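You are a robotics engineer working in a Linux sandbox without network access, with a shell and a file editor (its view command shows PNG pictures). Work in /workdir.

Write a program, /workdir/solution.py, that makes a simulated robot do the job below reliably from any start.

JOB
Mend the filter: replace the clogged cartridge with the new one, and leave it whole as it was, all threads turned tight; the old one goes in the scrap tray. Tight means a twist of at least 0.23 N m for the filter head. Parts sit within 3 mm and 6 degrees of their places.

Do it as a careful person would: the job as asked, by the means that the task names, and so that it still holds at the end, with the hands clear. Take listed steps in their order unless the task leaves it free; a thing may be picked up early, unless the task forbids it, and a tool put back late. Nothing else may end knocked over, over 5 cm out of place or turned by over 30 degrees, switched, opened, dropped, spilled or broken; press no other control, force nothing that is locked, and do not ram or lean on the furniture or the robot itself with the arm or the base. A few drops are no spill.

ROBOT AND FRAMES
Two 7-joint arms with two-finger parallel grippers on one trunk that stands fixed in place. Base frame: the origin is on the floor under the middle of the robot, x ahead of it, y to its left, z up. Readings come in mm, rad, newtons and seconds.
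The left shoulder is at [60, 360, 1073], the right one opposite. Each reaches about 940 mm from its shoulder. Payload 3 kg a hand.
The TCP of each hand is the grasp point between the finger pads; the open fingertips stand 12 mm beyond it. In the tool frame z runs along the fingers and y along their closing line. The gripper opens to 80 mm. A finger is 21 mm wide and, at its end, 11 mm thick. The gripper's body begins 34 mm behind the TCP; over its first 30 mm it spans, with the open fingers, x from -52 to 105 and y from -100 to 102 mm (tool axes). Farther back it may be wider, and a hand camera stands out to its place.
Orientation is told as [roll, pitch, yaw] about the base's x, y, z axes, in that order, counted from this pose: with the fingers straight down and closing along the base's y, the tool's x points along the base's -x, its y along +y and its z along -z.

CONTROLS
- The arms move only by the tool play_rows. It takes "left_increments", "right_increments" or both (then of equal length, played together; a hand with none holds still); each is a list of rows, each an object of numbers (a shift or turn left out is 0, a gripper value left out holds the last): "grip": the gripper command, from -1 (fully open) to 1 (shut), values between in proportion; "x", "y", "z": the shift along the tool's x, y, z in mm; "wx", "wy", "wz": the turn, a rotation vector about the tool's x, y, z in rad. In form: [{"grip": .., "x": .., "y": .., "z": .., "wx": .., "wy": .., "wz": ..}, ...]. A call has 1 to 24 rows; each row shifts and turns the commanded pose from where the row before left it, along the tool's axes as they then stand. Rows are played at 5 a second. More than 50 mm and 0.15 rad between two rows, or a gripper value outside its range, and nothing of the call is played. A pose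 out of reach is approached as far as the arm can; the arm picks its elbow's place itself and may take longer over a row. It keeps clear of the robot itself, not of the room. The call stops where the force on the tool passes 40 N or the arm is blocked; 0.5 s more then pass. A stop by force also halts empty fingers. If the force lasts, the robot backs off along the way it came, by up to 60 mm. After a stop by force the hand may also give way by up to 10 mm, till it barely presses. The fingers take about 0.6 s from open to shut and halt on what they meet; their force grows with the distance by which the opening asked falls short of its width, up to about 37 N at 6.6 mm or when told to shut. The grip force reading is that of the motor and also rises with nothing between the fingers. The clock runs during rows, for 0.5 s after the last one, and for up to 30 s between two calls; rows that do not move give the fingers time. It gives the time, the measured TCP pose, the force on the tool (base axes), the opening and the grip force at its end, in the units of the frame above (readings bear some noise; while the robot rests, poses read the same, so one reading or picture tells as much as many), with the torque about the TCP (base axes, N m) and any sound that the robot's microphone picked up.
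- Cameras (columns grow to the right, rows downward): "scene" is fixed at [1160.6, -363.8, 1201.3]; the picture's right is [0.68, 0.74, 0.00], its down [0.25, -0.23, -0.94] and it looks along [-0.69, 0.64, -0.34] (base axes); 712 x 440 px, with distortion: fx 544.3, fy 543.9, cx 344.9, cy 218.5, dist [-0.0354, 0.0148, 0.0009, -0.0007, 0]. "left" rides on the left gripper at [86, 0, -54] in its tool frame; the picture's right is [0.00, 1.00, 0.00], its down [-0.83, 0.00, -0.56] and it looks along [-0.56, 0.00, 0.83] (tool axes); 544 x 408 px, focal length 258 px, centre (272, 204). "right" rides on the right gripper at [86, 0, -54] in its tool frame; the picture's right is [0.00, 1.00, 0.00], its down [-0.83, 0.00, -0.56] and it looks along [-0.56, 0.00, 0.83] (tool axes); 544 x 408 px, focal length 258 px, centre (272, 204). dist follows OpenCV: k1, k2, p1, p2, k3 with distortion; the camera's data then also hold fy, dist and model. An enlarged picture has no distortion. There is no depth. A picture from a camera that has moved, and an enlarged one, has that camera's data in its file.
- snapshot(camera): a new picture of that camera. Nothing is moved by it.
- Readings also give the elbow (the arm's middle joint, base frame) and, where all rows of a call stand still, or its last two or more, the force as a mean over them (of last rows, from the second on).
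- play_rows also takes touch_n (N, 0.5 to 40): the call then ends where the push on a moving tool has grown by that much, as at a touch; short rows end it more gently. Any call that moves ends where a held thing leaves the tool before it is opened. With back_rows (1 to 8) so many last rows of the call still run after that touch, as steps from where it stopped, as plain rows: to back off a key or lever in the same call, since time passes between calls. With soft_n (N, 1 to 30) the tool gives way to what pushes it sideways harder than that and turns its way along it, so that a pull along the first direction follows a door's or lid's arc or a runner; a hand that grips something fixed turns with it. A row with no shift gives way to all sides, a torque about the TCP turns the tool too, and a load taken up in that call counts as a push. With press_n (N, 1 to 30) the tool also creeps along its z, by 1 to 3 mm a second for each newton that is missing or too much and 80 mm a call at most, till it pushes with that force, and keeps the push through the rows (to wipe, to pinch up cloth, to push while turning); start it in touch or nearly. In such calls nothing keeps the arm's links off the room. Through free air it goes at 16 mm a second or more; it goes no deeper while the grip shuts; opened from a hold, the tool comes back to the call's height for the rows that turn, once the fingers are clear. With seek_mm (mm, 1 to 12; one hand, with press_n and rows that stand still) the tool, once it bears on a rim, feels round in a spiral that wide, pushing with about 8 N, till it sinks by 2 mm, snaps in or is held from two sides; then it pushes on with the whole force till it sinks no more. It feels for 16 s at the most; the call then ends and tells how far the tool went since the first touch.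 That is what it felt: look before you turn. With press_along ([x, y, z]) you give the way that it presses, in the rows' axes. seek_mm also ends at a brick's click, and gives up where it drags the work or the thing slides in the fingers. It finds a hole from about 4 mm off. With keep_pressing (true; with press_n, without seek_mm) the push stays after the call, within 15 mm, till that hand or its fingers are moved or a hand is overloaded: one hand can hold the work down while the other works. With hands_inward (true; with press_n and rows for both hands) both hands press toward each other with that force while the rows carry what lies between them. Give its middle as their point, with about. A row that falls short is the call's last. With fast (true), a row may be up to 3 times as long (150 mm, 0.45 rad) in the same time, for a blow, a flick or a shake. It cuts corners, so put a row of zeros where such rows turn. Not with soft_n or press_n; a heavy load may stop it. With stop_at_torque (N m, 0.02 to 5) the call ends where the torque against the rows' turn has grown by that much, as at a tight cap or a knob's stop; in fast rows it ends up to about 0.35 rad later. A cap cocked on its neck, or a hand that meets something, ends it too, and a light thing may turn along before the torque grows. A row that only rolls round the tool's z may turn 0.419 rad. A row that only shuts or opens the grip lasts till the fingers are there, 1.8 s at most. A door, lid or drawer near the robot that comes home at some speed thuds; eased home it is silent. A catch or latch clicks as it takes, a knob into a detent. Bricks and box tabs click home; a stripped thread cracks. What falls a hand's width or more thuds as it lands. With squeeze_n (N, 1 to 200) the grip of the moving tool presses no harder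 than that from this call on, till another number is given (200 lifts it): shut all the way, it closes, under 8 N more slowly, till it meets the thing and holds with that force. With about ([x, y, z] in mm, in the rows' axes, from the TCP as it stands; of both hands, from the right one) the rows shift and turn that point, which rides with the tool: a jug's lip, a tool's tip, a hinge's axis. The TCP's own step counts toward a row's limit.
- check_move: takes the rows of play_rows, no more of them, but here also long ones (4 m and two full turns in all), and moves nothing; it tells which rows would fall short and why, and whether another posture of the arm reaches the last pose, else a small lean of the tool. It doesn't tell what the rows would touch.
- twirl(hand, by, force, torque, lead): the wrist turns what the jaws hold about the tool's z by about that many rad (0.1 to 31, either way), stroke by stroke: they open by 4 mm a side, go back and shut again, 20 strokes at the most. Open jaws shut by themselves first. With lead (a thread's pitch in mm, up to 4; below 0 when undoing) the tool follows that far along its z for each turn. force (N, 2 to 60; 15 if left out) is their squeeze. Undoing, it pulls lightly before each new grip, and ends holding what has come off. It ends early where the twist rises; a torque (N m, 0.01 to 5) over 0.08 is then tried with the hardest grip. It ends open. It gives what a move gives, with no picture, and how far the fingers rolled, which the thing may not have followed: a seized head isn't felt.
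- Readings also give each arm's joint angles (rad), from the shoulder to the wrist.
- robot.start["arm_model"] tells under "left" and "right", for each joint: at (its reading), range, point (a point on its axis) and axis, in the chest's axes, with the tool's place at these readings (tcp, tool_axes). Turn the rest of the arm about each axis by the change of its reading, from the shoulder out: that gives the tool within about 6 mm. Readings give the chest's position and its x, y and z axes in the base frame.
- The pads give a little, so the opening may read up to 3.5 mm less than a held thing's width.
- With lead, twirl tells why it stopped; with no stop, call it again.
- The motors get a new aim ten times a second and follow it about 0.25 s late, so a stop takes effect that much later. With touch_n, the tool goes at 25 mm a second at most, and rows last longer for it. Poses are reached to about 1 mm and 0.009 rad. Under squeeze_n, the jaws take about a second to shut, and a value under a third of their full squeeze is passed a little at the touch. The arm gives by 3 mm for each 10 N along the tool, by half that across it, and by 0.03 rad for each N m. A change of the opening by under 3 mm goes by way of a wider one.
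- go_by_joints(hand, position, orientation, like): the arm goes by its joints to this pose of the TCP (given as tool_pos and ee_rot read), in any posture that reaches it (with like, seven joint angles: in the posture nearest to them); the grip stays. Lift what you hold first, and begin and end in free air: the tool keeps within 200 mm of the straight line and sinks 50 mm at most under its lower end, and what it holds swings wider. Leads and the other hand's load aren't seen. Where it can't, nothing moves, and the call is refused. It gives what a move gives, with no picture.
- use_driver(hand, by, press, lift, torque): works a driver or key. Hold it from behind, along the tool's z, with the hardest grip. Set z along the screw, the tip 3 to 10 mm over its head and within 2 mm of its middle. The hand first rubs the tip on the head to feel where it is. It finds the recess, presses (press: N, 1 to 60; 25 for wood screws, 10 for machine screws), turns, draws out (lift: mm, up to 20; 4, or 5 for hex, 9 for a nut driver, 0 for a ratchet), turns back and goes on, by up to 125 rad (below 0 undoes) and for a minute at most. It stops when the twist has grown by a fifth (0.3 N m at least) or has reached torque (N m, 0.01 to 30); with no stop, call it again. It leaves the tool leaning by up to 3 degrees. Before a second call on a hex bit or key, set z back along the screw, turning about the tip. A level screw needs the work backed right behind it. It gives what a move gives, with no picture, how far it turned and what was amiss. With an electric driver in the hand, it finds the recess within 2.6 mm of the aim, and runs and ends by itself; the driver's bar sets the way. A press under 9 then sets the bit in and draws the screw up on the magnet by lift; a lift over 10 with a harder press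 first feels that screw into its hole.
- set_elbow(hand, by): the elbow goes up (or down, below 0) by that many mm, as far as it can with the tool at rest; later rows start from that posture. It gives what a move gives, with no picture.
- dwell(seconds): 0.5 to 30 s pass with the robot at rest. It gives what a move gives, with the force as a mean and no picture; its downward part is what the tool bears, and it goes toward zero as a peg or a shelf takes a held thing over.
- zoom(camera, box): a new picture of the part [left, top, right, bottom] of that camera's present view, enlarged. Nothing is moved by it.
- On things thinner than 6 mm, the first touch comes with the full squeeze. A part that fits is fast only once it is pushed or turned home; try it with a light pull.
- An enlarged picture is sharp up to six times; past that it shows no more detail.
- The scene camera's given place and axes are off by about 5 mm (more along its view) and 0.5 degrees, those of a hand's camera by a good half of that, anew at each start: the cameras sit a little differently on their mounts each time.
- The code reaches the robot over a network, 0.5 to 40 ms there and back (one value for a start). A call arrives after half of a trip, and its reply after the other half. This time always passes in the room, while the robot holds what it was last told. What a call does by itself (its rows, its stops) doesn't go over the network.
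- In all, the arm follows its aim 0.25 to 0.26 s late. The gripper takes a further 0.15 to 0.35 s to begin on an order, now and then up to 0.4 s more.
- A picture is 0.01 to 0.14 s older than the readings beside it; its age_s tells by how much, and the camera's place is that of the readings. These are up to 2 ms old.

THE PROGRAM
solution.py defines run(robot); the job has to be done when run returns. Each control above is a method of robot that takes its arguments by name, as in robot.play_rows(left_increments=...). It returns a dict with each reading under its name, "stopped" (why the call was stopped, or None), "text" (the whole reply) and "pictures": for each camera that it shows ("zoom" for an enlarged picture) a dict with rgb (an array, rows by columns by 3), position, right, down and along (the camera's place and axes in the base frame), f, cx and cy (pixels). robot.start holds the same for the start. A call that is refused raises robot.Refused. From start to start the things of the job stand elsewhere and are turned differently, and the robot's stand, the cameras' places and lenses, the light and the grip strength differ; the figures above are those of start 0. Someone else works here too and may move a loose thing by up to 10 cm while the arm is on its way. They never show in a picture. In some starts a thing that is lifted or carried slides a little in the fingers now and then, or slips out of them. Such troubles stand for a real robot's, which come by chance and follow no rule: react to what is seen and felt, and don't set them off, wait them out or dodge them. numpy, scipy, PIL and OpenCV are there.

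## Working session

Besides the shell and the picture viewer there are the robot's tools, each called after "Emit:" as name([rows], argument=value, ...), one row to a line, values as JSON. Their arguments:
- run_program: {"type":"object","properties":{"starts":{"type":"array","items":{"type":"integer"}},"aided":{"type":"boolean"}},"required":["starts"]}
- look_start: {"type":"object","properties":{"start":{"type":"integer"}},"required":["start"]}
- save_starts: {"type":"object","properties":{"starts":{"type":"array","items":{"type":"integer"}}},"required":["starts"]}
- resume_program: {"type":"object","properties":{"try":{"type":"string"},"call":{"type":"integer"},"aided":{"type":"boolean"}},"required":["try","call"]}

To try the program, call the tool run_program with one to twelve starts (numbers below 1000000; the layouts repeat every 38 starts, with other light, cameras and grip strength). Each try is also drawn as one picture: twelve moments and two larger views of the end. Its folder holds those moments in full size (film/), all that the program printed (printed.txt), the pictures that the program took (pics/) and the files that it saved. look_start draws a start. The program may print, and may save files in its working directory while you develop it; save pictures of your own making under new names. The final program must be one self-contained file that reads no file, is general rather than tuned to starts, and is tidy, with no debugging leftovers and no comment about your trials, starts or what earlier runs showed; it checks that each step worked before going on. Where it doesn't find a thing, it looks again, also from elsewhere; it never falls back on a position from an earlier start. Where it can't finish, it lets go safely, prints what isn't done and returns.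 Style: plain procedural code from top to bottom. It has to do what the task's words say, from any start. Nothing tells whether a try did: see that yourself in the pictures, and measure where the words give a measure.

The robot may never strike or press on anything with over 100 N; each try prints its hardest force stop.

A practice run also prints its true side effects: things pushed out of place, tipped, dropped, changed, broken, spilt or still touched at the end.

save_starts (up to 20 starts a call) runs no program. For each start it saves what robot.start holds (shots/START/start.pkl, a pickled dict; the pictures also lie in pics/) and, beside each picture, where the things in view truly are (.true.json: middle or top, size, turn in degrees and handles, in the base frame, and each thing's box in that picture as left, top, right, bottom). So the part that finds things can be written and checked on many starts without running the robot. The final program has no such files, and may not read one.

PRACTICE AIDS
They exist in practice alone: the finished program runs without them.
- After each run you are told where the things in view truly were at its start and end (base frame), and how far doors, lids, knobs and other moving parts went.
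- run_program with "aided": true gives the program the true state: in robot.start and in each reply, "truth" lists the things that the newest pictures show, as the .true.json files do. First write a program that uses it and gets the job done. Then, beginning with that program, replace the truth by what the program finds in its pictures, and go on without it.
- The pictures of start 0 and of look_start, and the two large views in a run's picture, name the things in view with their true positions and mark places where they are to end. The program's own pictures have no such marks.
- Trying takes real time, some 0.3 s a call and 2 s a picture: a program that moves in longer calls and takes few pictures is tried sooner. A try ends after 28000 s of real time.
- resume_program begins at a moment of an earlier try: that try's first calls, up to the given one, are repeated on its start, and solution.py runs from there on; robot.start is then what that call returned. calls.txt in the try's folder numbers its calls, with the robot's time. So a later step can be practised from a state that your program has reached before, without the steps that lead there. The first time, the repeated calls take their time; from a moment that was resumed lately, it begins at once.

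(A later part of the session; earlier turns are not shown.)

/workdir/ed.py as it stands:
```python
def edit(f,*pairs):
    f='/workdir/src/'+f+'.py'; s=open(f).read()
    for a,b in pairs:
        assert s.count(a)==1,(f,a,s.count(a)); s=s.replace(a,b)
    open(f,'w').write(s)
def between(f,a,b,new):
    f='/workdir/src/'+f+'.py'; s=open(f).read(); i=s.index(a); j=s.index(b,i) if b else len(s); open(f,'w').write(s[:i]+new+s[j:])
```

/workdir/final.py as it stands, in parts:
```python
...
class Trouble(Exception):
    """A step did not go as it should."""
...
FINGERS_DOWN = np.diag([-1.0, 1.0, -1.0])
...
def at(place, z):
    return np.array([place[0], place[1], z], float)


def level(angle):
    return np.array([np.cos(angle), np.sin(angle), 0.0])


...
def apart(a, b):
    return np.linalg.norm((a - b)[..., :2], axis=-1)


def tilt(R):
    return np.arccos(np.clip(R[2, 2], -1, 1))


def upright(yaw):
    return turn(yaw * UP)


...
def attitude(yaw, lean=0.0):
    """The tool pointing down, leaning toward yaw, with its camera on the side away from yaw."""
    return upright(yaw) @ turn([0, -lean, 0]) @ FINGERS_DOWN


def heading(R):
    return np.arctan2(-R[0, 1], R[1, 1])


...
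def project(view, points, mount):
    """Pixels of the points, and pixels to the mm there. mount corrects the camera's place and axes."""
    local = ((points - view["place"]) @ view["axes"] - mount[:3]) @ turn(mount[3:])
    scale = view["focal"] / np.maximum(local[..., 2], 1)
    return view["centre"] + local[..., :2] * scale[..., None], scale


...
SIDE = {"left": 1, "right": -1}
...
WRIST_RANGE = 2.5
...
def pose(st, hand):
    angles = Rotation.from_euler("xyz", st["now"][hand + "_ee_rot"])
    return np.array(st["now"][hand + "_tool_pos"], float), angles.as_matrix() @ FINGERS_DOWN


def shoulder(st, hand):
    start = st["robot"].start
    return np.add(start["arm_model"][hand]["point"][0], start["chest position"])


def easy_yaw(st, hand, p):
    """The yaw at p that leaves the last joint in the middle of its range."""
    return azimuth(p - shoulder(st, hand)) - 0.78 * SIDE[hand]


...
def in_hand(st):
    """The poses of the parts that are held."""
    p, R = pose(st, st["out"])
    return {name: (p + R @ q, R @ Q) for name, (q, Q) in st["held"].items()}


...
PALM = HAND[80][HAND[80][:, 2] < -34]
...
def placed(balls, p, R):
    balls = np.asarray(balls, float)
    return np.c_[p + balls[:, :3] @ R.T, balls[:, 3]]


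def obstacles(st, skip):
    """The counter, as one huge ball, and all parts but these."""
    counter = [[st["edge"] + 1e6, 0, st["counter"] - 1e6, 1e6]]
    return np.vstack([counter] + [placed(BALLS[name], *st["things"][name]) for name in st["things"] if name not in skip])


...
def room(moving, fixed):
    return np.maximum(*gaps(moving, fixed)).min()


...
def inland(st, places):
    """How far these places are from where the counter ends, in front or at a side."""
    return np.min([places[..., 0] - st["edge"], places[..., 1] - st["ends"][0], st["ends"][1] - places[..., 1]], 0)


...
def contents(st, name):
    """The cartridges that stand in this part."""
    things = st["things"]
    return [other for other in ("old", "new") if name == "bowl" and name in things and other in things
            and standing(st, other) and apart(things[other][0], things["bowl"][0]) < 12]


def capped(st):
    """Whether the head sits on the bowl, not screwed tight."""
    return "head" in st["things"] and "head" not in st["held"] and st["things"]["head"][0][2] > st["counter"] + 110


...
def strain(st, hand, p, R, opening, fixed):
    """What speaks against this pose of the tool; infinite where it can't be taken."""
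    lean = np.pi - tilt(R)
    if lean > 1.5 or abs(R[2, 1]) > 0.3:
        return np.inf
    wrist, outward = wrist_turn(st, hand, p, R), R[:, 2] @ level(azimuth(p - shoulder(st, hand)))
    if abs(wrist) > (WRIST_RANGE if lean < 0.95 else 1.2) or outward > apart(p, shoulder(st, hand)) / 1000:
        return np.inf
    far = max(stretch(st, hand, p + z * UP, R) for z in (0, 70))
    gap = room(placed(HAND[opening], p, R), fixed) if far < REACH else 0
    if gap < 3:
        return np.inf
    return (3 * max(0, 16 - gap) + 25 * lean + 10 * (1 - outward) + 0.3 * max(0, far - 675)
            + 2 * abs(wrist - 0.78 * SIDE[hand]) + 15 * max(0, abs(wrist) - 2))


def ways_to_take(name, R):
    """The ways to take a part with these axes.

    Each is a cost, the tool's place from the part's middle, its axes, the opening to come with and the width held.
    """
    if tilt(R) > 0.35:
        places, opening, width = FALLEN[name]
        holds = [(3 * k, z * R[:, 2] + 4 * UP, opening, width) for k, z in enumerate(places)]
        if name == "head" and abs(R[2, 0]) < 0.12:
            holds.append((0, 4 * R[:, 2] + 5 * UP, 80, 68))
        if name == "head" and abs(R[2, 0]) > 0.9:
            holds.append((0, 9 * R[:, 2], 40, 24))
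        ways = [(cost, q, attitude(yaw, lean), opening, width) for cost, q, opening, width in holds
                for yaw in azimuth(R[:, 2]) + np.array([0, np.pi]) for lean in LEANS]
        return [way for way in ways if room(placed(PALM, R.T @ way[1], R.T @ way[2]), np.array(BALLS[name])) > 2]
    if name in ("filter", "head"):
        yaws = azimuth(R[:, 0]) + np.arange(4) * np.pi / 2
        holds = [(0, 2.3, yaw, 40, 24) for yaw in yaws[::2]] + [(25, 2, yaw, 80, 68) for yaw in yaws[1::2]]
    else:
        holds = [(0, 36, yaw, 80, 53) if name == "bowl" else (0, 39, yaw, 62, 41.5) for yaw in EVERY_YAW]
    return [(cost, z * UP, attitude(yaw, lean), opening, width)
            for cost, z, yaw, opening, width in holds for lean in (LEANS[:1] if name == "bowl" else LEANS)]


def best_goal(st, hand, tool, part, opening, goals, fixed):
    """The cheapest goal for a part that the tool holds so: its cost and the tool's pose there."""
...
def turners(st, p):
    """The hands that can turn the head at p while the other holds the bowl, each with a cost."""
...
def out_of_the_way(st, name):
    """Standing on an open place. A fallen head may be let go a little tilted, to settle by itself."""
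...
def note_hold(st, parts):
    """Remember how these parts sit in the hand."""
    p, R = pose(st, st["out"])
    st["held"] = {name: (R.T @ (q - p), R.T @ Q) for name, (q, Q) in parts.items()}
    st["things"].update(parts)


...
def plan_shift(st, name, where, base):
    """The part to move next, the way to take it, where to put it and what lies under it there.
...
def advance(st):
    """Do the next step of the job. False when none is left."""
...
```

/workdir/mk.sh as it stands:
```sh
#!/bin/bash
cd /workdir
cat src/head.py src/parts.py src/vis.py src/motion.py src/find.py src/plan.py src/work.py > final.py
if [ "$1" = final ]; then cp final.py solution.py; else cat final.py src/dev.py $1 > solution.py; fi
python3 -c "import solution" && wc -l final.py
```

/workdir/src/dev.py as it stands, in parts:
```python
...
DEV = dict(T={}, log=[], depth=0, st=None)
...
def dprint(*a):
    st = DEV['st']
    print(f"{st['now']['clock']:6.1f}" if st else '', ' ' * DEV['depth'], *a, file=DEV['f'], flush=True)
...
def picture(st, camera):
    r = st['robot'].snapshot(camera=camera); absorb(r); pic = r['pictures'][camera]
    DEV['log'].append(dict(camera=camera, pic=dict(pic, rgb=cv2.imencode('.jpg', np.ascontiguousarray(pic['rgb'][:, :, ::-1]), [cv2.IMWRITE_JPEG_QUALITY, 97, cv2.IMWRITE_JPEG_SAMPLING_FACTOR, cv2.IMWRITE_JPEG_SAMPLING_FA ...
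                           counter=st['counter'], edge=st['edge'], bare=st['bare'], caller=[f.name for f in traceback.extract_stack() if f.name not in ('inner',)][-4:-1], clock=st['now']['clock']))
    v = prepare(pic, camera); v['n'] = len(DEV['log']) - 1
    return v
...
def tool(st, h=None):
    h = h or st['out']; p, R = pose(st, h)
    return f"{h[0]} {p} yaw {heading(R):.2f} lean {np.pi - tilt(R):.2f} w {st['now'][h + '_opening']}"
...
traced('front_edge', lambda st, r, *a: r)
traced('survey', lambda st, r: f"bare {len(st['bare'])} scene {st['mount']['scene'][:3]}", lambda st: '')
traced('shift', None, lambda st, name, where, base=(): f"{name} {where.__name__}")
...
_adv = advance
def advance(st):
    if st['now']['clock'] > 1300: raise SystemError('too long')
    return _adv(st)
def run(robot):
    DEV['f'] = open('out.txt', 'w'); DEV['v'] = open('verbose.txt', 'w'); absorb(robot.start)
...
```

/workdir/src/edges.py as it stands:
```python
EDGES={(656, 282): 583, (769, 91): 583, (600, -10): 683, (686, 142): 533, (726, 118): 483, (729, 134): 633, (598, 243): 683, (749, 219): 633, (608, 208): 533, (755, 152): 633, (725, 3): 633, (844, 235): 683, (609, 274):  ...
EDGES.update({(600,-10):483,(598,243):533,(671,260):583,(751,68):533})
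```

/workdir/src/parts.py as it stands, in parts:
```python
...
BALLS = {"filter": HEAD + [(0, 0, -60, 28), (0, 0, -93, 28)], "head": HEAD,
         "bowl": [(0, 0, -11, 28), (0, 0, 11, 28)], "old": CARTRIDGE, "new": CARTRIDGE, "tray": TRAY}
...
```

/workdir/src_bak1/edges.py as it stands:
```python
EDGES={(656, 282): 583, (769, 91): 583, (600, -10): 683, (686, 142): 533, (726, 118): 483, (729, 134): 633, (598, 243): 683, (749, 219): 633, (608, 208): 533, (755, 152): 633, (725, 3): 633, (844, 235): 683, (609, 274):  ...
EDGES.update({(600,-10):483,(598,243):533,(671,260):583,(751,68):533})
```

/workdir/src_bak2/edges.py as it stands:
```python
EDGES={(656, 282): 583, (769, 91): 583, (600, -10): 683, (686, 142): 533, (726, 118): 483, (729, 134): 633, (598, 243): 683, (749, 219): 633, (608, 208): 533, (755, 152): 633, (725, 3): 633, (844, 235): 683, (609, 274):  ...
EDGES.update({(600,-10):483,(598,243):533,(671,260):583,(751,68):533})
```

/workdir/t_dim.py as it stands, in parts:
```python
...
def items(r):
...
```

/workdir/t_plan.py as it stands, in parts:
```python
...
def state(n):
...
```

```bash
cd /workdir; python3 - <<'E'
from ed import *
edit('plan',
('''    if abs(wrist) > (WRIST_RANGE if lean < 0.95 else 1.2) or outward > apart(p, shoulder(st, hand)) / 1000:
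        return np.inf
''','''    if abs(wrist) > (WRIST_RANGE if lean < 0.95 else 2) or outward > apart(p, shoulder(st, hand)) / 1000:
        return np.inf
    low_wrist = p - 207 * R[:, 2]
    if lean > 0.95 and inland(st, low_wrist) > 50 and apart(st["bare"], low_wrist).min() > 10:
        return np.inf
'''))
E
./mk.sh; (timeout 560 python3 t_plan.py head 1 > v/head.txt; ) & (timeout 400 python3 t_plan.py filter 1 v); wait; cat v/head.txt
```

```text
1399 final.py
2 ['laid', 'laid', 'laid', 'laid', 'laid', 'LOOP'] 483.0 {'tray': (array([ 610., -215.]), np.float64(0.0), np.float64(0.0)), 'filter': (array([573., -30.]), np.float64(-2.6), np.float64(1.0))} 6.7
3 ['laid', 'laid', 'laid', 'laid', 'laid', 'LOOP'] 533.0 {'tray': (array([685., -90.]), np.float64(0.0), np.float64(0.0)), 'filter': (array([623., 180.]), np.float64(-3.1), np.float64(1.0))} 5.4
6 ['laid', 'laid', 'laid', 'laid', 'laid', 'LOOP'] 533.0 {'tray': (array([643.,  61.]), np.float64(0.0), np.float64(0.0)), 'filter': (array([623., 390.]), np.float64(-2.3), np.float64(1.0))} 4.7
9 ['laid', 'laid', 'laid', 'laid', 'laid', 'LOOP'] 633.0 {'tray': (array([ 760., -115.]), np.float64(0.0), np.float64(0.0)), 'filter': (array([743., 130.]), np.float64(-2.7), np.float64(1.0))} 5.5
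10 ['laid', 'laid', 'laid', 'laid', 'laid', 'LOOP'] 633.0 {'tray': (array([ 760., -215.]), np.float64(0.0), np.float64(0.0)), 'filter': (array([723., 130.]), np.float64(-2.7), np.float64(1.0))} 6.3
11 ['laid', 'laid', 'laid', 'laid', 'laid', 'LOOP'] 683.0 {'tray': (array([759.,  67.]), np.float64(0.0), np.float64(0.0)), 'filter': (array([ 773., -210.]), np.float64(2.5), np.float64(1.0))} 5.4
12 ['laid', 'laid', 'laid', 'laid', 'laid', 'LOOP'] 533.0 {'tray': (array([744., 139.]), np.float64(0.0), np.float64(0.0)), 'filter': (array([603., 260.]), np.float64(-2.9), np.float64(1.0))} 3.8
13 ['clear', 'laid', 'laid', 'laid', 'laid', 'LOOP'] 633.0 {'tray': (array([ 832., -115.]), np.float64(0.0), np.float64(0.0)), 'filter': (array([723.,  40.]), np.float64(1.9), np.float64(1.0))} 9.0
14 ['laid', 'laid', 'laid', 'laid', 'laid', 'LOOP'] 583.0 {'tray': (array([710., -65.]), np.float64(0.0), np.float64(0.0)), 'filter': (array([693., 160.]), np.float64(2.0), np.float64(1.0))} 3.0
15 ['clear', 'laid', 'laid', 'laid', 'laid', 'LOOP'] 583.0 {'tray': (array([ 710., -165.]), np.float64(0.0), np.float64(0.0)), 'filter': (array([643.,  10.]), np.float64(-2.9), np.float64(1.0))} 6.9
16 ['laid', 'laid', 'laid', 'laid', 'laid', 'LOOP'] 533.0 {'tray': (array([722., 105.]), np.float64(0.0), np.float64(0.0)), 'filter': (array([593., 260.]), np.float64(3.0), np.float64(1.0))} 2.6
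18 ['laid', 'laid', 'laid', 'laid', 'laid', 'LOOP'] 583.0 {'tray': (array([ 710., -165.]), np.float64(0.0), np.float64(0.0)), 'filter': (array([703., 210.]), np.float64(-3.0), np.float64(1.0))} 3.2
19 ['laid', 'laid', 'laid', 'laid', 'laid', 'LOOP'] 583.0 {'tray': (array([710., -15.]), np.float64(0.0), np.float64(0.0)), 'filter': (array([683., 160.]), np.float64(-3.1), np.float64(1.0))} 2.6
20 ['NONE'] 533.0 {'tray': (array([652.,   1.]), np.float64(0.0), np.float64(0.0)), 'filter': (array([754.,  15.]), np.float64(2.4), np.float64(1.0))} 0.4
21 ['clear', 'laid', 'laid', 'laid', 'laid', 'LOOP'] 483.0 {'tray': (array([ 610., -165.]), np.float64(0.0), np.float64(0.0)), 'filter': (array([573.,  10.]), np.float64(-2.9), np.float64(1.0))} 12.1
22 ['laid', 'laid', 'laid', 'laid', 'laid', 'LOOP'] 633.0 {'tray': (array([807., -61.]), np.float64(0.0), np.float64(0.0)), 'filter': (array([763., 230.]), np.float64(2.2), np.float64(1.0))} 3.0
23 ['laid', 'laid', 'laid', 'laid', 'laid', 'LOOP'] 583.0 {'tray': (array([682.,  53.]), np.float64(0.0), np.float64(0.0)), 'filter': (array([ 713., -140.]), np.float64(-2.8), np.float64(1.0))} 2.9
25 ['laid', 'laid', 'laid', 'laid', 'laid', 'LOOP'] 633.0 {'tray': (array([766.,  -8.]), np.float64(0.0), np.float64(0.0)), 'filter': (array([743., 270.]), np.float64(-2.5), np.float64(1.0))} 2.9
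26 ['laid', 'laid', 'laid', 'laid', 'laid', 'LOOP'] 583.0 {'tray': (array([765., -29.]), np.float64(0.0), np.float64(0.0)), 'filter': (array([723., 220.]), np.float64(-2.5), np.float64(1.0))} 3.5
30 ['laid', 'laid', 'laid', 'laid', 'laid', 'LOOP'] 633.0 {'tray': (array([760., -65.]), np.float64(0.0), np.float64(0.0)), 'filter': (array([733., 100.]), np.float64(2.8), np.float64(1.0))} 2.4
32 ['laid', 'laid', 'laid', 'laid', 'laid', 'LOOP'] 583.0 {'tray': (array([661.,  -5.]), np.float64(0.0), np.float64(0.0)), 'filter': (array([683., 190.]), np.float64(-2.6), np.float64(1.0))} 3.0
33 ['clear', 'NONE'] 583.0 {'tray': (array([647.,  80.]), np.float64(0.0), np.float64(0.0)), 'filter': (array([854., 110.]), np.float64(1.1), np.float64(1.0))} 5.6
34 ['laid', 'laid', 'laid', 'laid', 'laid', 'LOOP'] 683.0 {'tray': (array([ 810., -215.]), np.float64(0.0), np.float64(0.0)), 'filter': (array([773., 290.]), np.float64(2.2), np.float64(1.0))} 3.0
35 ['laid', 'laid', 'laid', 'laid', 'laid', 'LOOP'] 583.0 {'tray': (array([ 710., -165.]), np.float64(0.0), np.float64(0.0)), 'filter': (array([693.,  70.]), np.float64(1.9), np.float64(1.0))} 3.4
37 ['laid', 'laid', 'laid', 'laid', 'laid', 'LOOP'] 583.0 {'tray': (array([710., -65.]), np.float64(0.0), np.float64(0.0)), 'filter': (array([673., 140.]), np.float64(-2.7), np.float64(1.0))} 3.1
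filter [('laid laid laid laid laid LOOP', 20), ('out_', 11), ('clear laid laid laid laid LOOP', 3), ('laid out_', 2), ('NONE', 1), ('clear NONE', 1)]
head [('out_', 16), ('clear out_', 13), ('clear clear NONE', 3), ('clear clear out_', 2), ('clear clear clear NONE', 1), ('clear clear clear clear clear LOOP', 1), ('laid out_', 1), ('clear clear laid out_', 1)]
```

```bash
cd /workdir; python3 - <<'E'
from ed import *
edit('plan',
('''if room(placed(PALM, R.T @ way[1], R.T @ way[2]), np.array(BALLS[name])) > 2]''','''if clears_palm(name, R.T @ way[1], R.T @ way[2])]'''),
('''def ways_to_take(name, R):''','''def clears_palm(name, q, Q):
    """Whether the gripper's body stays off the part, with the tool at this pose in the part's frame."""
    palm, balls = placed(PALM, q, Q), np.array(BALLS[name])
    return (np.maximum(cdist(palm[:, :2], balls[:, :2]), abs(palm[:, 2:3] - balls[:, 2])) > balls[:, 3] + 2).all()


def ways_to_take(name, R):'''))
E
./mk.sh; (timeout 560 python3 t_plan.py old 1 > v/head.txt; ) & (timeout 400 python3 t_plan.py filter 1 v); wait; cat v/head.txt
```

```text
1405 final.py
filter [('out_', 29), ('laid out_', 5), ('clear out_', 3), ('clear laid out_', 1)]
old [('in_t', 17), ('clear in_t', 11), ('clear clear clear in_t', 2), ('out_', 2), ('clear clear in_t', 2), ('clear clear clear out_', 1), ('clear laid in_t', 1), ('clear clear out_', 1), ('laid in_t', 1)]
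```

```bash
cd /workdir; cat > t_job.py <<'E'
from t_plan import *
rng=np.random.default_rng(int(sys.argv[1])); res=collections.Counter()
def setpose(st,h,p,R): st['now']=dict(st['now'],**{h+'_tool_pos':p,h+'_ee_rot':Rotation.from_matrix(R@FINGERS_DOWN).as_euler('xyz')})
def nudge(st,name):
    if name in contents(st,'bowl') or name=='old' or (name=='head' and capped(st)): return
    for _ in range(200):
        d=rng.uniform(40,100)*level(rng.uniform(0,7)); p,R=st['things'][name]; b=placed(BALLS[name],p+d,R); o=obstacles(st,[name,*contents(st,name)])[1:]
        if inland(st,p+d)>45 and (p+d)[0]<st['edge']+270 and min(np.linalg.norm(p+d-shoulder(st,h)) for h in SIDE)<940 and (cdist(b[:,:2],o[:,:2])-b[:,3:]-o[:,3]).min()>15:
            for k in [name,*contents(st,name)]: st['things'][k]=st['things'][k][0]+d,st['things'][k][1]
            st['log'].append(f'MOVED {name} {(p+d)[:2]}'); return
def shift(st,name,where,base=()):
    st['k']+=1
    if st['k']==st['when']: nudge(st,name if rng.random()<.7 or not base else base[0] if base[0]!='tray' or 1 else name)
    part,way,goal,under=F.plan_shift(st,name,where,base); p,R=st['things'][part]; q,Q,opening,width=way; load=[part,*contents(st,part)]
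    if part=='filter' and not st['home']: st['home']=p,R
    c,e,E=best_goal(st,st['out'],(p+q,Q),(p,R),opening,goal(st,part),obstacles(st,load+under)); S=E@Q.T
    for o in load: st['things'][o]=e+S@(st['things'][o][0]-p-q),S@st['things'][o][1]
    st['log'].append(f"{part}:{goal.__name__[:8]}:{st['out'][0]}{np.pi-tilt(Q):.1f}")
def unscrew(st,name):
    T=st['things']; p,R=T.pop(name); st['home']=st['home'] or (p,R)
    if name=='filter': T.update(bowl=(at(p,819),R),old=(at(p,835),R))
    st['out']=h=turners(st,p)[0][1]; Q=attitude(easy_yaw(st,h,p)+rng.uniform(0,1.57)); T['head']=at(p,924),upright(heading(Q)); setpose(st,h,T['head'][0]+[0,0,2],Q); st['opening']=40; note_hold(st,{'head':T['head']})
    c,e,E=best_goal(st,h,pose(st,h),T['head'],40,out_of_the_way(st,'head'),obstacles(st,['head']))
    if c==np.inf: raise Trouble('park')
    setpose(st,h,e,E); T.update(in_hand(st)); st['held']={}; st['log'].append('unscrew')
def screw_on(st):
    T=st['things']; T['filter']=at(T.pop('bowl')[0],901),T.pop('head')[1]; del T['new']; st['log'].append('screw')
F.shift,F.unscrew,F.screw_on=shift,unscrew,screw_on
for n in range(38):
  for rep in range(int(sys.argv[2])):
    st=state(n); st.update(home=None,homings=0,log=[],k=0,when=rng.integers(0,6))
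    try:
        for k in range(16):
            if not F.advance(st): break
        else: raise Trouble('LOOP')
        steps=len([s for s in st['log'] if 'MOVED' not in s]); res[steps]+=1
        if steps>9: print(n,'long',st['log'],flush=True)
    except Trouble as e: res[str(e)]+=1; print(n,e,st['edge'],st['log'],{k:v[0][:2] for k,v in st['things'].items()},flush=True)
print(res)
E
(timeout 570 python3 t_job.py 1 3 > v/j1.txt 2>&1) & timeout 570 python3 t_job.py 2 3 > v/j2.txt 2>&1; wait; cut -c1-420 v/j1.txt v/j2.txt | sed 's/array//g'
```

```text
4 long ['filter:at_the_e:l0.0', 'unscrew', 'old:in_the_t:r0.0', 'new:in_the_b:l0.0', 'MOVED bowl [573. -62.]', 'head:on_the_b:r0.8', 'head:out_of_t:r0.0', 'bowl:at_the_e:r0.0', 'head:on_the_b:r0.5', 'screw', 'filter:back_hom:l0.0']
21 long ['filter:at_the_e:l0.0', 'unscrew', 'old:in_the_t:r0.0', 'new:in_the_b:r0.0', 'MOVED bowl [547.  10.]', 'head:on_the_b:r0.0', 'head:out_of_t:r0.0', 'bowl:at_the_e:r0.0', 'head:on_the_b:r0.0', 'screw', 'filter:back_hom:r0.0']
29 long ['filter:at_the_e:l0.0', 'unscrew', 'old:in_the_t:r0.0', 'new:in_the_b:r0.0', 'MOVED bowl [551.   9.]', 'head:on_the_b:l0.0', 'head:out_of_t:l0.0', 'bowl:at_the_e:l0.0', 'head:on_the_b:l0.3', 'screw', 'filter:back_hom:l0.0']
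Counter({7: 108, 10: 3, 8: 3})
6 long ['filter:at_the_e:l0.0', 'unscrew', 'old:in_the_t:r0.0', 'new:in_the_b:l0.0', 'MOVED bowl [ 633. -130.]', 'head:on_the_b:r0.2', 'head:out_of_t:r0.0', 'bowl:at_the_e:r0.0', 'head:on_the_b:r0.0', 'screw', 'filter:back_hom:l0.0']
23 long ['filter:at_the_e:l0.0', 'unscrew', 'old:in_the_t:r0.0', 'new:in_the_b:l0.2', 'MOVED bowl [681. -95.]', 'head:on_the_b:r0.3', 'head:out_of_t:r0.0', 'bowl:at_the_e:r0.0', 'head:on_the_b:r0.0', 'screw', 'filter:back_hom:l0.0']
24 long ['filter:at_the_e:l0.0', 'unscrew', 'old:in_the_t:r0.0', 'new:in_the_b:r0.0', 'MOVED bowl [578. -81.]', 'head:on_the_b:r0.0', 'head:out_of_t:r0.0', 'bowl:at_the_e:r0.0', 'head:on_the_b:r0.0', 'screw', 'filter:back_hom:l0.0']
31 long ['filter:at_the_e:l0.0', 'unscrew', 'old:in_the_t:l0.0', 'new:in_the_b:l0.0', 'MOVED bowl [622.  76.]', 'head:on_the_b:l0.0', 'head:out_of_t:l0.0', 'bowl:at_the_e:l0.0', 'head:on_the_b:l0.0', 'screw', 'filter:back_hom:l0.0']
Counter({7: 104, 8: 6, 10: 4})
```

```bash
cd /workdir; python3 - <<'E'
s=open('src/dev.py').read()
s=s.replace('''    return _adv(st)
''','''    try: return _adv(st)
    except Trouble as e:
        if st['out']:
            v = picture(st, 'scene'); picture(st, st['out']); c = np.clip(project(v, pose(st, st['out'])[0][None], np.zeros(6))[0][0], [111, 81], [600, 358])
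            dprint('AT', tool(st), f"#{v['n']}", ' | '.join(f"{k} {t['centre']} y{t['yaw']} t{t['tilt']}" for k, t in DEV['T'].items()))
            try: st['robot'].zoom(camera='scene', box=[int(c[0] - 110), int(c[1] - 80), int(c[0] + 110), int(c[1] + 80)])
            except Exception: pass
        raise
''')
s=s.replace("if st['now']['clock'] > 1300:","if st['now']['clock'] > 1700:")
s=s.replace('''f"bare {len(st['bare'])} scene''','''f"bare {len(st['bare'])} ends {st['ends']} scene''')
open('src/dev.py','w').write(s)
E
./mk.sh
```

```text
1405 final.py
```

Emit:
run_program(starts=[38,39,40,41,42,43,44,45,46,47,48,49], aided=true)

```text
start 38: the program ran to its end; ended at 734 s after 393 calls; force stops 0; side effects: none; picture: runs/030_start38/film.png
truly, at the start (base frame, mm): filter bowl middle [656.0, 282.0, 819.0], turned -55.0 degrees; new cartridge middle [811.0, 323.0, 830.0], turned -14.0 degrees; filter head middle [656.0, 282.0, 879.0], turned -55.0 degrees; tray top [710.0, -15.0, 784.0], turned 0.0 degrees; scrap tray middle [710.0, -15.0, 792.0], turned 0.0 degrees
truly, at the end (base frame, mm): filter bowl middle [656.0, 282.0, 819.0], turned -57.0 degrees; filter head middle [656.0, 282.0, 879.0], turned -55.0 degrees; clogged cartridge middle [709.0, -17.0, 834.0], turned -67.0 degrees; tray top [710.0, -15.0, 784.0], turned 0.0 degrees
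truly, parts that move: right upper drawer slides from 0 (shut) to 410 (open) mm: 0 at the start, 0 to 0 on the way, 0 at the end; counter cupboard door turns from 0 (shut) to 105 (open) degrees: 0 at the start, 0 to 0 on the way, 0 at the end

start 39: the program ran to its end; ended at 728 s after 391 calls; force stops 0; side effects: none; picture: runs/030_start39/film.png
truly, at the start (base frame, mm): filter bowl middle [769.0, 91.0, 819.0], turned -71.0 degrees; new cartridge middle [858.0, 28.0, 830.0], turned -85.0 degrees; filter head middle [769.0, 91.0, 879.0], turned -71.0 degrees; tray top [782.0, -110.0, 784.0], turned 111.0 degrees; scrap tray middle [782.0, -110.0, 792.0], turned 111.0 degrees; lid middle [930.0, 250.0, 828.0], turned -90.0 degrees; body butter jar middle [930.0, 250.0, 805.0], turned -90.0 degrees
truly, at the end (base frame, mm): filter bowl middle [770.0, 90.0, 819.0], turned -77.0 degrees; filter head middle [770.0, 90.0, 879.0], turned -71.0 degrees; clogged cartridge middle [786.0, -109.0, 834.0], turned -67.0 degrees; tray top [782.0, -110.0, 784.0], turned 111.0 degrees
truly, parts that move: right upper drawer slides from 0 (shut) to 410 (open) mm: 0 at the start, 0 to 0 on the way, 0 at the end; counter cupboard door turns from 0 (shut) to 105 (open) degrees: 0 at the start, 0 to 0 on the way, 0 at the end

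start 40: the program ran to its end; ended at 672 s after 369 calls; force stops 0; side effects: none; picture: runs/030_start40/film.png
truly, at the start (base frame, mm): filter bowl middle [600.0, -10.0, 819.0], turned -34.0 degrees; new cartridge middle [725.0, -96.0, 830.0], turned -124.0 degrees; filter head middle [600.0, -10.0, 879.0], turned -34.0 degrees; tray top [610.0, -215.0, 784.0], turned 0.0 degrees; scrap tray middle [610.0, -215.0, 792.0], turned 0.0 degrees; lid middle [830.0, 250.0, 828.0], turned -90.0 degrees
truly, at the end (base frame, mm): filter bowl middle [602.0, -10.0, 819.0], turned -40.0 degrees; new cartridge middle [602.0, -9.0, 835.0], turned -126.0 degrees; filter head middle [602.0, -10.0, 879.0], turned -34.0 degrees; clogged cartridge middle [608.0, -214.0, 834.0], turned -46.0 degrees; tray top [610.0, -215.0, 784.0], turned 0.0 degrees; scrap tray middle [610.0, -215.0, 792.0], turned 0.0 degrees
truly, parts that move: right upper drawer slides from 0 (shut) to 410 (open) mm: 0 at the start, 0 to 0 on the way, 0 at the end; counter cupboard door turns from 0 (shut) to 105 (open) degrees: 0 at the start, 0 to 0 on the way, 0 at the end
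Trouble: a part slipped out of the fingers

start 41: the program ran to its end; ended at 726 s after 393 calls; force stops 0; side effects: none; picture: runs/030_start41/film.png
truly, at the start (base frame, mm): filter bowl middle [686.0, 142.0, 819.0], turned -95.0 degrees; new cartridge middle [692.0, 42.0, 830.0], turned -28.0 degrees; filter head middle [686.0, 142.0, 879.0], turned -95.0 degrees; tray top [685.0, -90.0, 784.0], turned -2.0 degrees; scrap tray middle [685.0, -90.0, 792.0], turned -2.0 degrees; lid middle [880.0, 300.0, 828.0], turned -90.0 degrees; body butter jar middle [880.0, 300.0, 805.0], turned -90.0 degrees
truly, at the end (base frame, mm): filter bowl middle [685.0, 142.0, 819.0], turned -99.0 degrees; new cartridge middle [685.0, 142.0, 835.0], turned -33.0 degrees; filter head middle [685.0, 142.0, 879.0], turned -95.0 degrees; clogged cartridge middle [683.0, -89.0, 834.0], turned -89.0 degrees; tray top [685.0, -90.0, 784.0], turned -3.0 degrees
truly, parts that move: right upper drawer slides from 0 (shut) to 410 (open) mm: 0 at the start, 0 to 0 on the way, 0 at the end; counter cupboard door turns from 0 (shut) to 105 (open) degrees: 0 at the start, 0 to 0 on the way, 0 at the end
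Trouble: the filter head isn't felt where it was seen

start 42: the program ran to its end; ended at 661 s after 336 calls; force stops 0; side effects: none; picture: runs/030_start42/film.png
truly, at the start (base frame, mm): filter bowl middle [726.0, 118.0, 819.0], turned -128.0 degrees; new cartridge middle [577.0, 282.0, 830.0], turned -142.0 degrees; filter head middle [726.0, 118.0, 879.0], turned -128.0 degrees; tray top [554.0, 86.0, 784.0], turned 108.0 degrees; scrap tray middle [554.0, 86.0, 792.0], turned 108.0 degrees; face cloth middle [951.0, -19.0, 783.0]
truly, at the end (base frame, mm): filter bowl middle [726.0, 118.0, 819.0], turned -132.0 degrees; filter head middle [726.0, 118.0, 879.0], turned -128.0 degrees; clogged cartridge middle [560.0, 91.0, 834.0], turned -129.0 degrees; tray top [554.0, 86.0, 784.0], turned 108.0 degrees
truly, parts that move: right upper drawer slides from 0 (shut) to 410 (open) mm: 0 at the start, 0 to 0 on the way, 0 at the end; counter cupboard door turns from 0 (shut) to 105 (open) degrees: 0 at the start, 0 to 0 on the way, 0 at the end

start 43: the program ran to its end; ended at 676 s after 364 calls; force stops 0; side effects: none; picture: runs/030_start43/film.png
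truly, at the start (base frame, mm): filter bowl middle [729.0, 134.0, 819.0], turned -74.0 degrees; new cartridge middle [851.0, 203.0, 830.0], turned -51.0 degrees; filter head middle [729.0, 134.0, 879.0], turned -74.0 degrees; tray top [760.0, -65.0, 784.0], turned 0.0 degrees; scrap tray middle [760.0, -65.0, 792.0], turned 0.0 degrees
truly, at the end (base frame, mm): filter bowl middle [729.0, 135.0, 819.0], turned -76.0 degrees; filter head middle [729.0, 135.0, 879.0], turned -73.0 degrees; clogged cartridge middle [758.0, -66.0, 834.0], turned -67.0 degrees; tray top [760.0, -65.0, 784.0], turned 0.0 degrees
truly, parts that move: counter cupboard door turns from 0 (shut) to 105 (open) degrees: 0 at the start, 0 to 0 on the way, 0 at the end; right upper drawer slides from 0 (shut) to 410 (open) mm: 0 at the start, 0 to 0 on the way, 0 at the end

start 44: the program ran to its end; ended at 705 s after 380 calls; force stops 0; side effects: none; picture: runs/030_start44/film.png
truly, at the start (base frame, mm): filter bowl middle [598.0, 243.0, 819.0], turned -131.0 degrees; new cartridge middle [686.0, 254.0, 830.0], turned 106.0 degrees; filter head middle [598.0, 243.0, 879.0], turned -131.0 degrees; tray top [643.0, 61.0, 784.0], turned 106.0 degrees; scrap tray middle [643.0, 61.0, 792.0], turned 106.0 degrees
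truly, at the end (base frame, mm): filter bowl middle [597.0, 244.0, 819.0], turned -135.0 degrees; filter head middle [597.0, 244.0, 879.0], turned -131.0 degrees; clogged cartridge middle [642.0, 61.0, 834.0], turned -180.0 degrees; tray top [643.0, 61.0, 784.0], turned 106.0 degrees
truly, parts that move: right upper drawer slides from 0 (shut) to 410 (open) mm: 0 at the start, 0 to 0 on the way, 0 at the end; counter cupboard door turns from 0 (shut) to 105 (open) degrees: 0 at the start, 0 to 0 on the way, 0 at the end

start 45: the program ran to its end; ended at 799 s after 423 calls; force stops 1, the hardest at 40 N; side effects: none; picture: runs/030_start45/film.png
truly, at the start (base frame, mm): filter bowl middle [749.0, 219.0, 819.0], turned -117.0 degrees; new cartridge middle [704.0, 111.0, 830.0], turned -28.0 degrees; filter head middle [749.0, 219.0, 879.0], turned -117.0 degrees; tray top [760.0, -65.0, 784.0], turned 0.0 degrees; scrap tray middle [760.0, -65.0, 792.0], turned 0.0 degrees
truly, at the end (base frame, mm): filter bowl middle [748.0, 221.0, 819.0], turned -122.0 degrees; filter head middle [748.0, 221.0, 879.0], turned -117.0 degrees; clogged cartridge middle [758.0, -64.0, 834.0], turned -113.0 degrees; tray top [760.0, -65.0, 784.0], turned 0.0 degrees
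truly, parts that move: right upper drawer slides from 0 (shut) to 410 (open) mm: 0 at the start, 0 to 0 on the way, 0 at the end; counter cupboard door turns from 0 (shut) to 105 (open) degrees: 0 at the start, 0 to 0 on the way, 0 at the end
Trouble: a part slipped out of the fingers
Trouble: a part slipped out of the fingers

start 46: the program ran to its end; ended at 729 s after 403 calls; force stops 0; side effects: none; picture: runs/030_start46/film.png
truly, at the start (base frame, mm): filter bowl middle [608.0, 208.0, 819.0], turned -125.0 degrees; new cartridge middle [609.0, 49.0, 830.0], turned 85.0 degrees; filter head middle [608.0, 208.0, 879.0], turned -125.0 degrees; tray top [660.0, -65.0, 784.0], turned 0.0 degrees; scrap tray middle [660.0, -65.0, 792.0], turned 0.0 degrees
truly, at the end (base frame, mm): filter bowl middle [608.0, 206.0, 819.0], turned -129.0 degrees; new cartridge middle [607.0, 207.0, 835.0], turned 124.0 degrees; filter head middle [608.0, 206.0, 879.0], turned -125.0 degrees; clogged cartridge middle [660.0, -65.0, 834.0], turned -179.0 degrees; tray top [660.0, -65.0, 784.0], turned 0.0 degrees
truly, parts that move: right upper drawer slides from 0 (shut) to 410 (open) mm: 0 at the start, 0 to 0 on the way, 0 at the end; counter cupboard door turns from 0 (shut) to 105 (open) degrees: 0 at the start, 0 to 0 on the way, 0 at the end
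Trouble: the filter head isn't where it was put

start 47: the program ran to its end; ended at 677 s after 352 calls; force stops 0; side effects: none; picture: runs/030_start47/film.png
truly, at the start (base frame, mm): filter bowl middle [755.0, 152.0, 819.0], turned -156.0 degrees; new cartridge middle [903.0, 124.0, 830.0], turned -109.0 degrees; filter head middle [755.0, 152.0, 879.0], turned -156.0 degrees; tray top [760.0, -115.0, 784.0], turned 0.0 degrees; scrap tray middle [760.0, -115.0, 792.0], turned 0.0 degrees
truly, at the end (base frame, mm): filter bowl middle [756.0, 151.0, 819.0], turned -161.0 degrees; filter head middle [756.0, 151.0, 879.0], turned -156.0 degrees; clogged cartridge middle [757.0, -117.0, 834.0], turned -158.0 degrees; tray top [760.0, -115.0, 784.0], turned 0.0 degrees
truly, parts that move: right upper drawer slides from 0 (shut) to 410 (open) mm: 0 at the start, 0 to 0 on the way, 0 at the end; counter cupboard door turns from 0 (shut) to 105 (open) degrees: 0 at the start, 0 to 0 on the way, 0 at the end

start 48: the program ran to its end; ended at 799 s after 424 calls; force stops 0; side effects: none; picture: runs/030_start48/film.png
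truly, at the start (base frame, mm): filter bowl middle [725.0, 3.0, 819.0], turned -137.0 degrees; new cartridge middle [867.0, 11.0, 830.0], turned 103.0 degrees; filter head middle [725.0, 3.0, 879.0], turned -137.0 degrees; tray top [760.0, -215.0, 784.0], turned 0.0 degrees; scrap tray middle [760.0, -215.0, 792.0], turned 0.0 degrees; lid middle [980.0, 250.0, 828.0], turned -90.0 degrees
truly, at the end (base frame, mm): filter bowl middle [724.0, 3.0, 819.0], turned -138.0 degrees; new cartridge middle [724.0, 3.0, 835.0], turned 102.0 degrees; filter head middle [724.0, 3.0, 879.0], turned -137.0 degrees; clogged cartridge middle [762.0, -216.0, 834.0], turned -134.0 degrees; tray top [760.0, -215.0, 784.0], turned 0.0 degrees
truly, parts that move: right upper drawer slides from 0 (shut) to 410 (open) mm: 0 at the start, 0 to 0 on the way, 0 at the end; counter cupboard door turns from 0 (shut) to 105 (open) degrees: 0 at the start, 0 to 0 on the way, 0 at the end
Trouble: the filter head isn't felt where it was seen
Trouble: a part slipped out of the fingers

start 49: the program ran to its end; ended at 867 s after 477 calls; force stops 0; side effects: none; picture: runs/030_start49/film.png
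truly, at the start (base frame, mm): filter bowl middle [844.0, 235.0, 819.0], turned -53.0 degrees; new cartridge middle [907.0, 47.0, 830.0], turned 56.0 degrees; filter head middle [844.0, 235.0, 879.0], turned -53.0 degrees; tray top [759.0, 67.0, 784.0], turned -178.0 degrees; scrap tray middle [759.0, 67.0, 792.0], turned -178.0 degrees
truly, at the end (base frame, mm): filter bowl middle [844.0, 236.0, 819.0], turned -49.0 degrees; new cartridge middle [846.0, 235.0, 835.0], turned 29.0 degrees; filter head middle [844.0, 236.0, 879.0], turned -53.0 degrees; clogged cartridge middle [756.0, 66.0, 834.0], turned -43.0 degrees; tray top [759.0, 67.0, 784.0], turned -178.0 degrees
truly, parts that move: right upper drawer slides from 0 (shut) to 410 (open) mm: 0 at the start, 0 to 0 on the way, 0 at the end; counter cupboard door turns from 0 (shut) to 105 (open) degrees: 0 at the start, 0 to 0 on the way, 0 at the end
Trouble: a part slipped out of the fingers
Trouble: the bowl isn't where it was
Trouble: a part slipped out of the fingers
```

```bash
cd /workdir && ls && ls runs | tail -30 && wc -l src/*.py && cat mk.sh
```

```text
drop.py
drop_a.py
ds.py
e1.py
e2.py
e3.py
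e4.py
e5.py
e6.py
e7.py
e8.py
ed.py
final.py
kin.py
lg.py
lib.py
lp.py
mk.sh
mont.py
ov.py
pics
runs
sheet.py
shots
show.sh
solution.py
src
src_bak1
src_bak2
start0
t_cal.py
t_coarse.py
t_dim.py
t_end.py
t_fall.py
t_first.py
t_h2.py
t_hand.py
t_held.py
t_job.py
t_lean.py
t_plan.py
t_post.py
t_route.py
t_why.py
tr.py
v
vl.py
x.py
020_start30
020_start31
021_start1
021_start11
021_start32
021_start33
021_start34
021_start35
021_start36
021_start37
022_start34
023_start23
024_start23
025_start34
026_start34
027_start34
028_start34
029_start72
030_start38
030_start39
030_start40
030_start41
030_start42
030_start43
030_start44
030_start45
030_start46
030_start47
030_start48
030_start49
  213 src/a_main.py
   79 src/a_motion.py
  117 src/dev.py
    2 src/edges.py
  228 src/find.py
   88 src/head.py
  137 src/motion.py
   66 src/parts.py
  306 src/plan.py
  128 src/vis.py
  452 src/work.py
 1816 total
#!/bin/bash
cd /workdir
cat src/head.py src/parts.py src/vis.py src/motion.py src/find.py src/plan.py src/work.py > final.py
if [ "$1" = final ]; then cp final.py solution.py; else cat final.py src/dev.py $1 > solution.py; fi
python3 -c "import solution" && wc -l final.py
```

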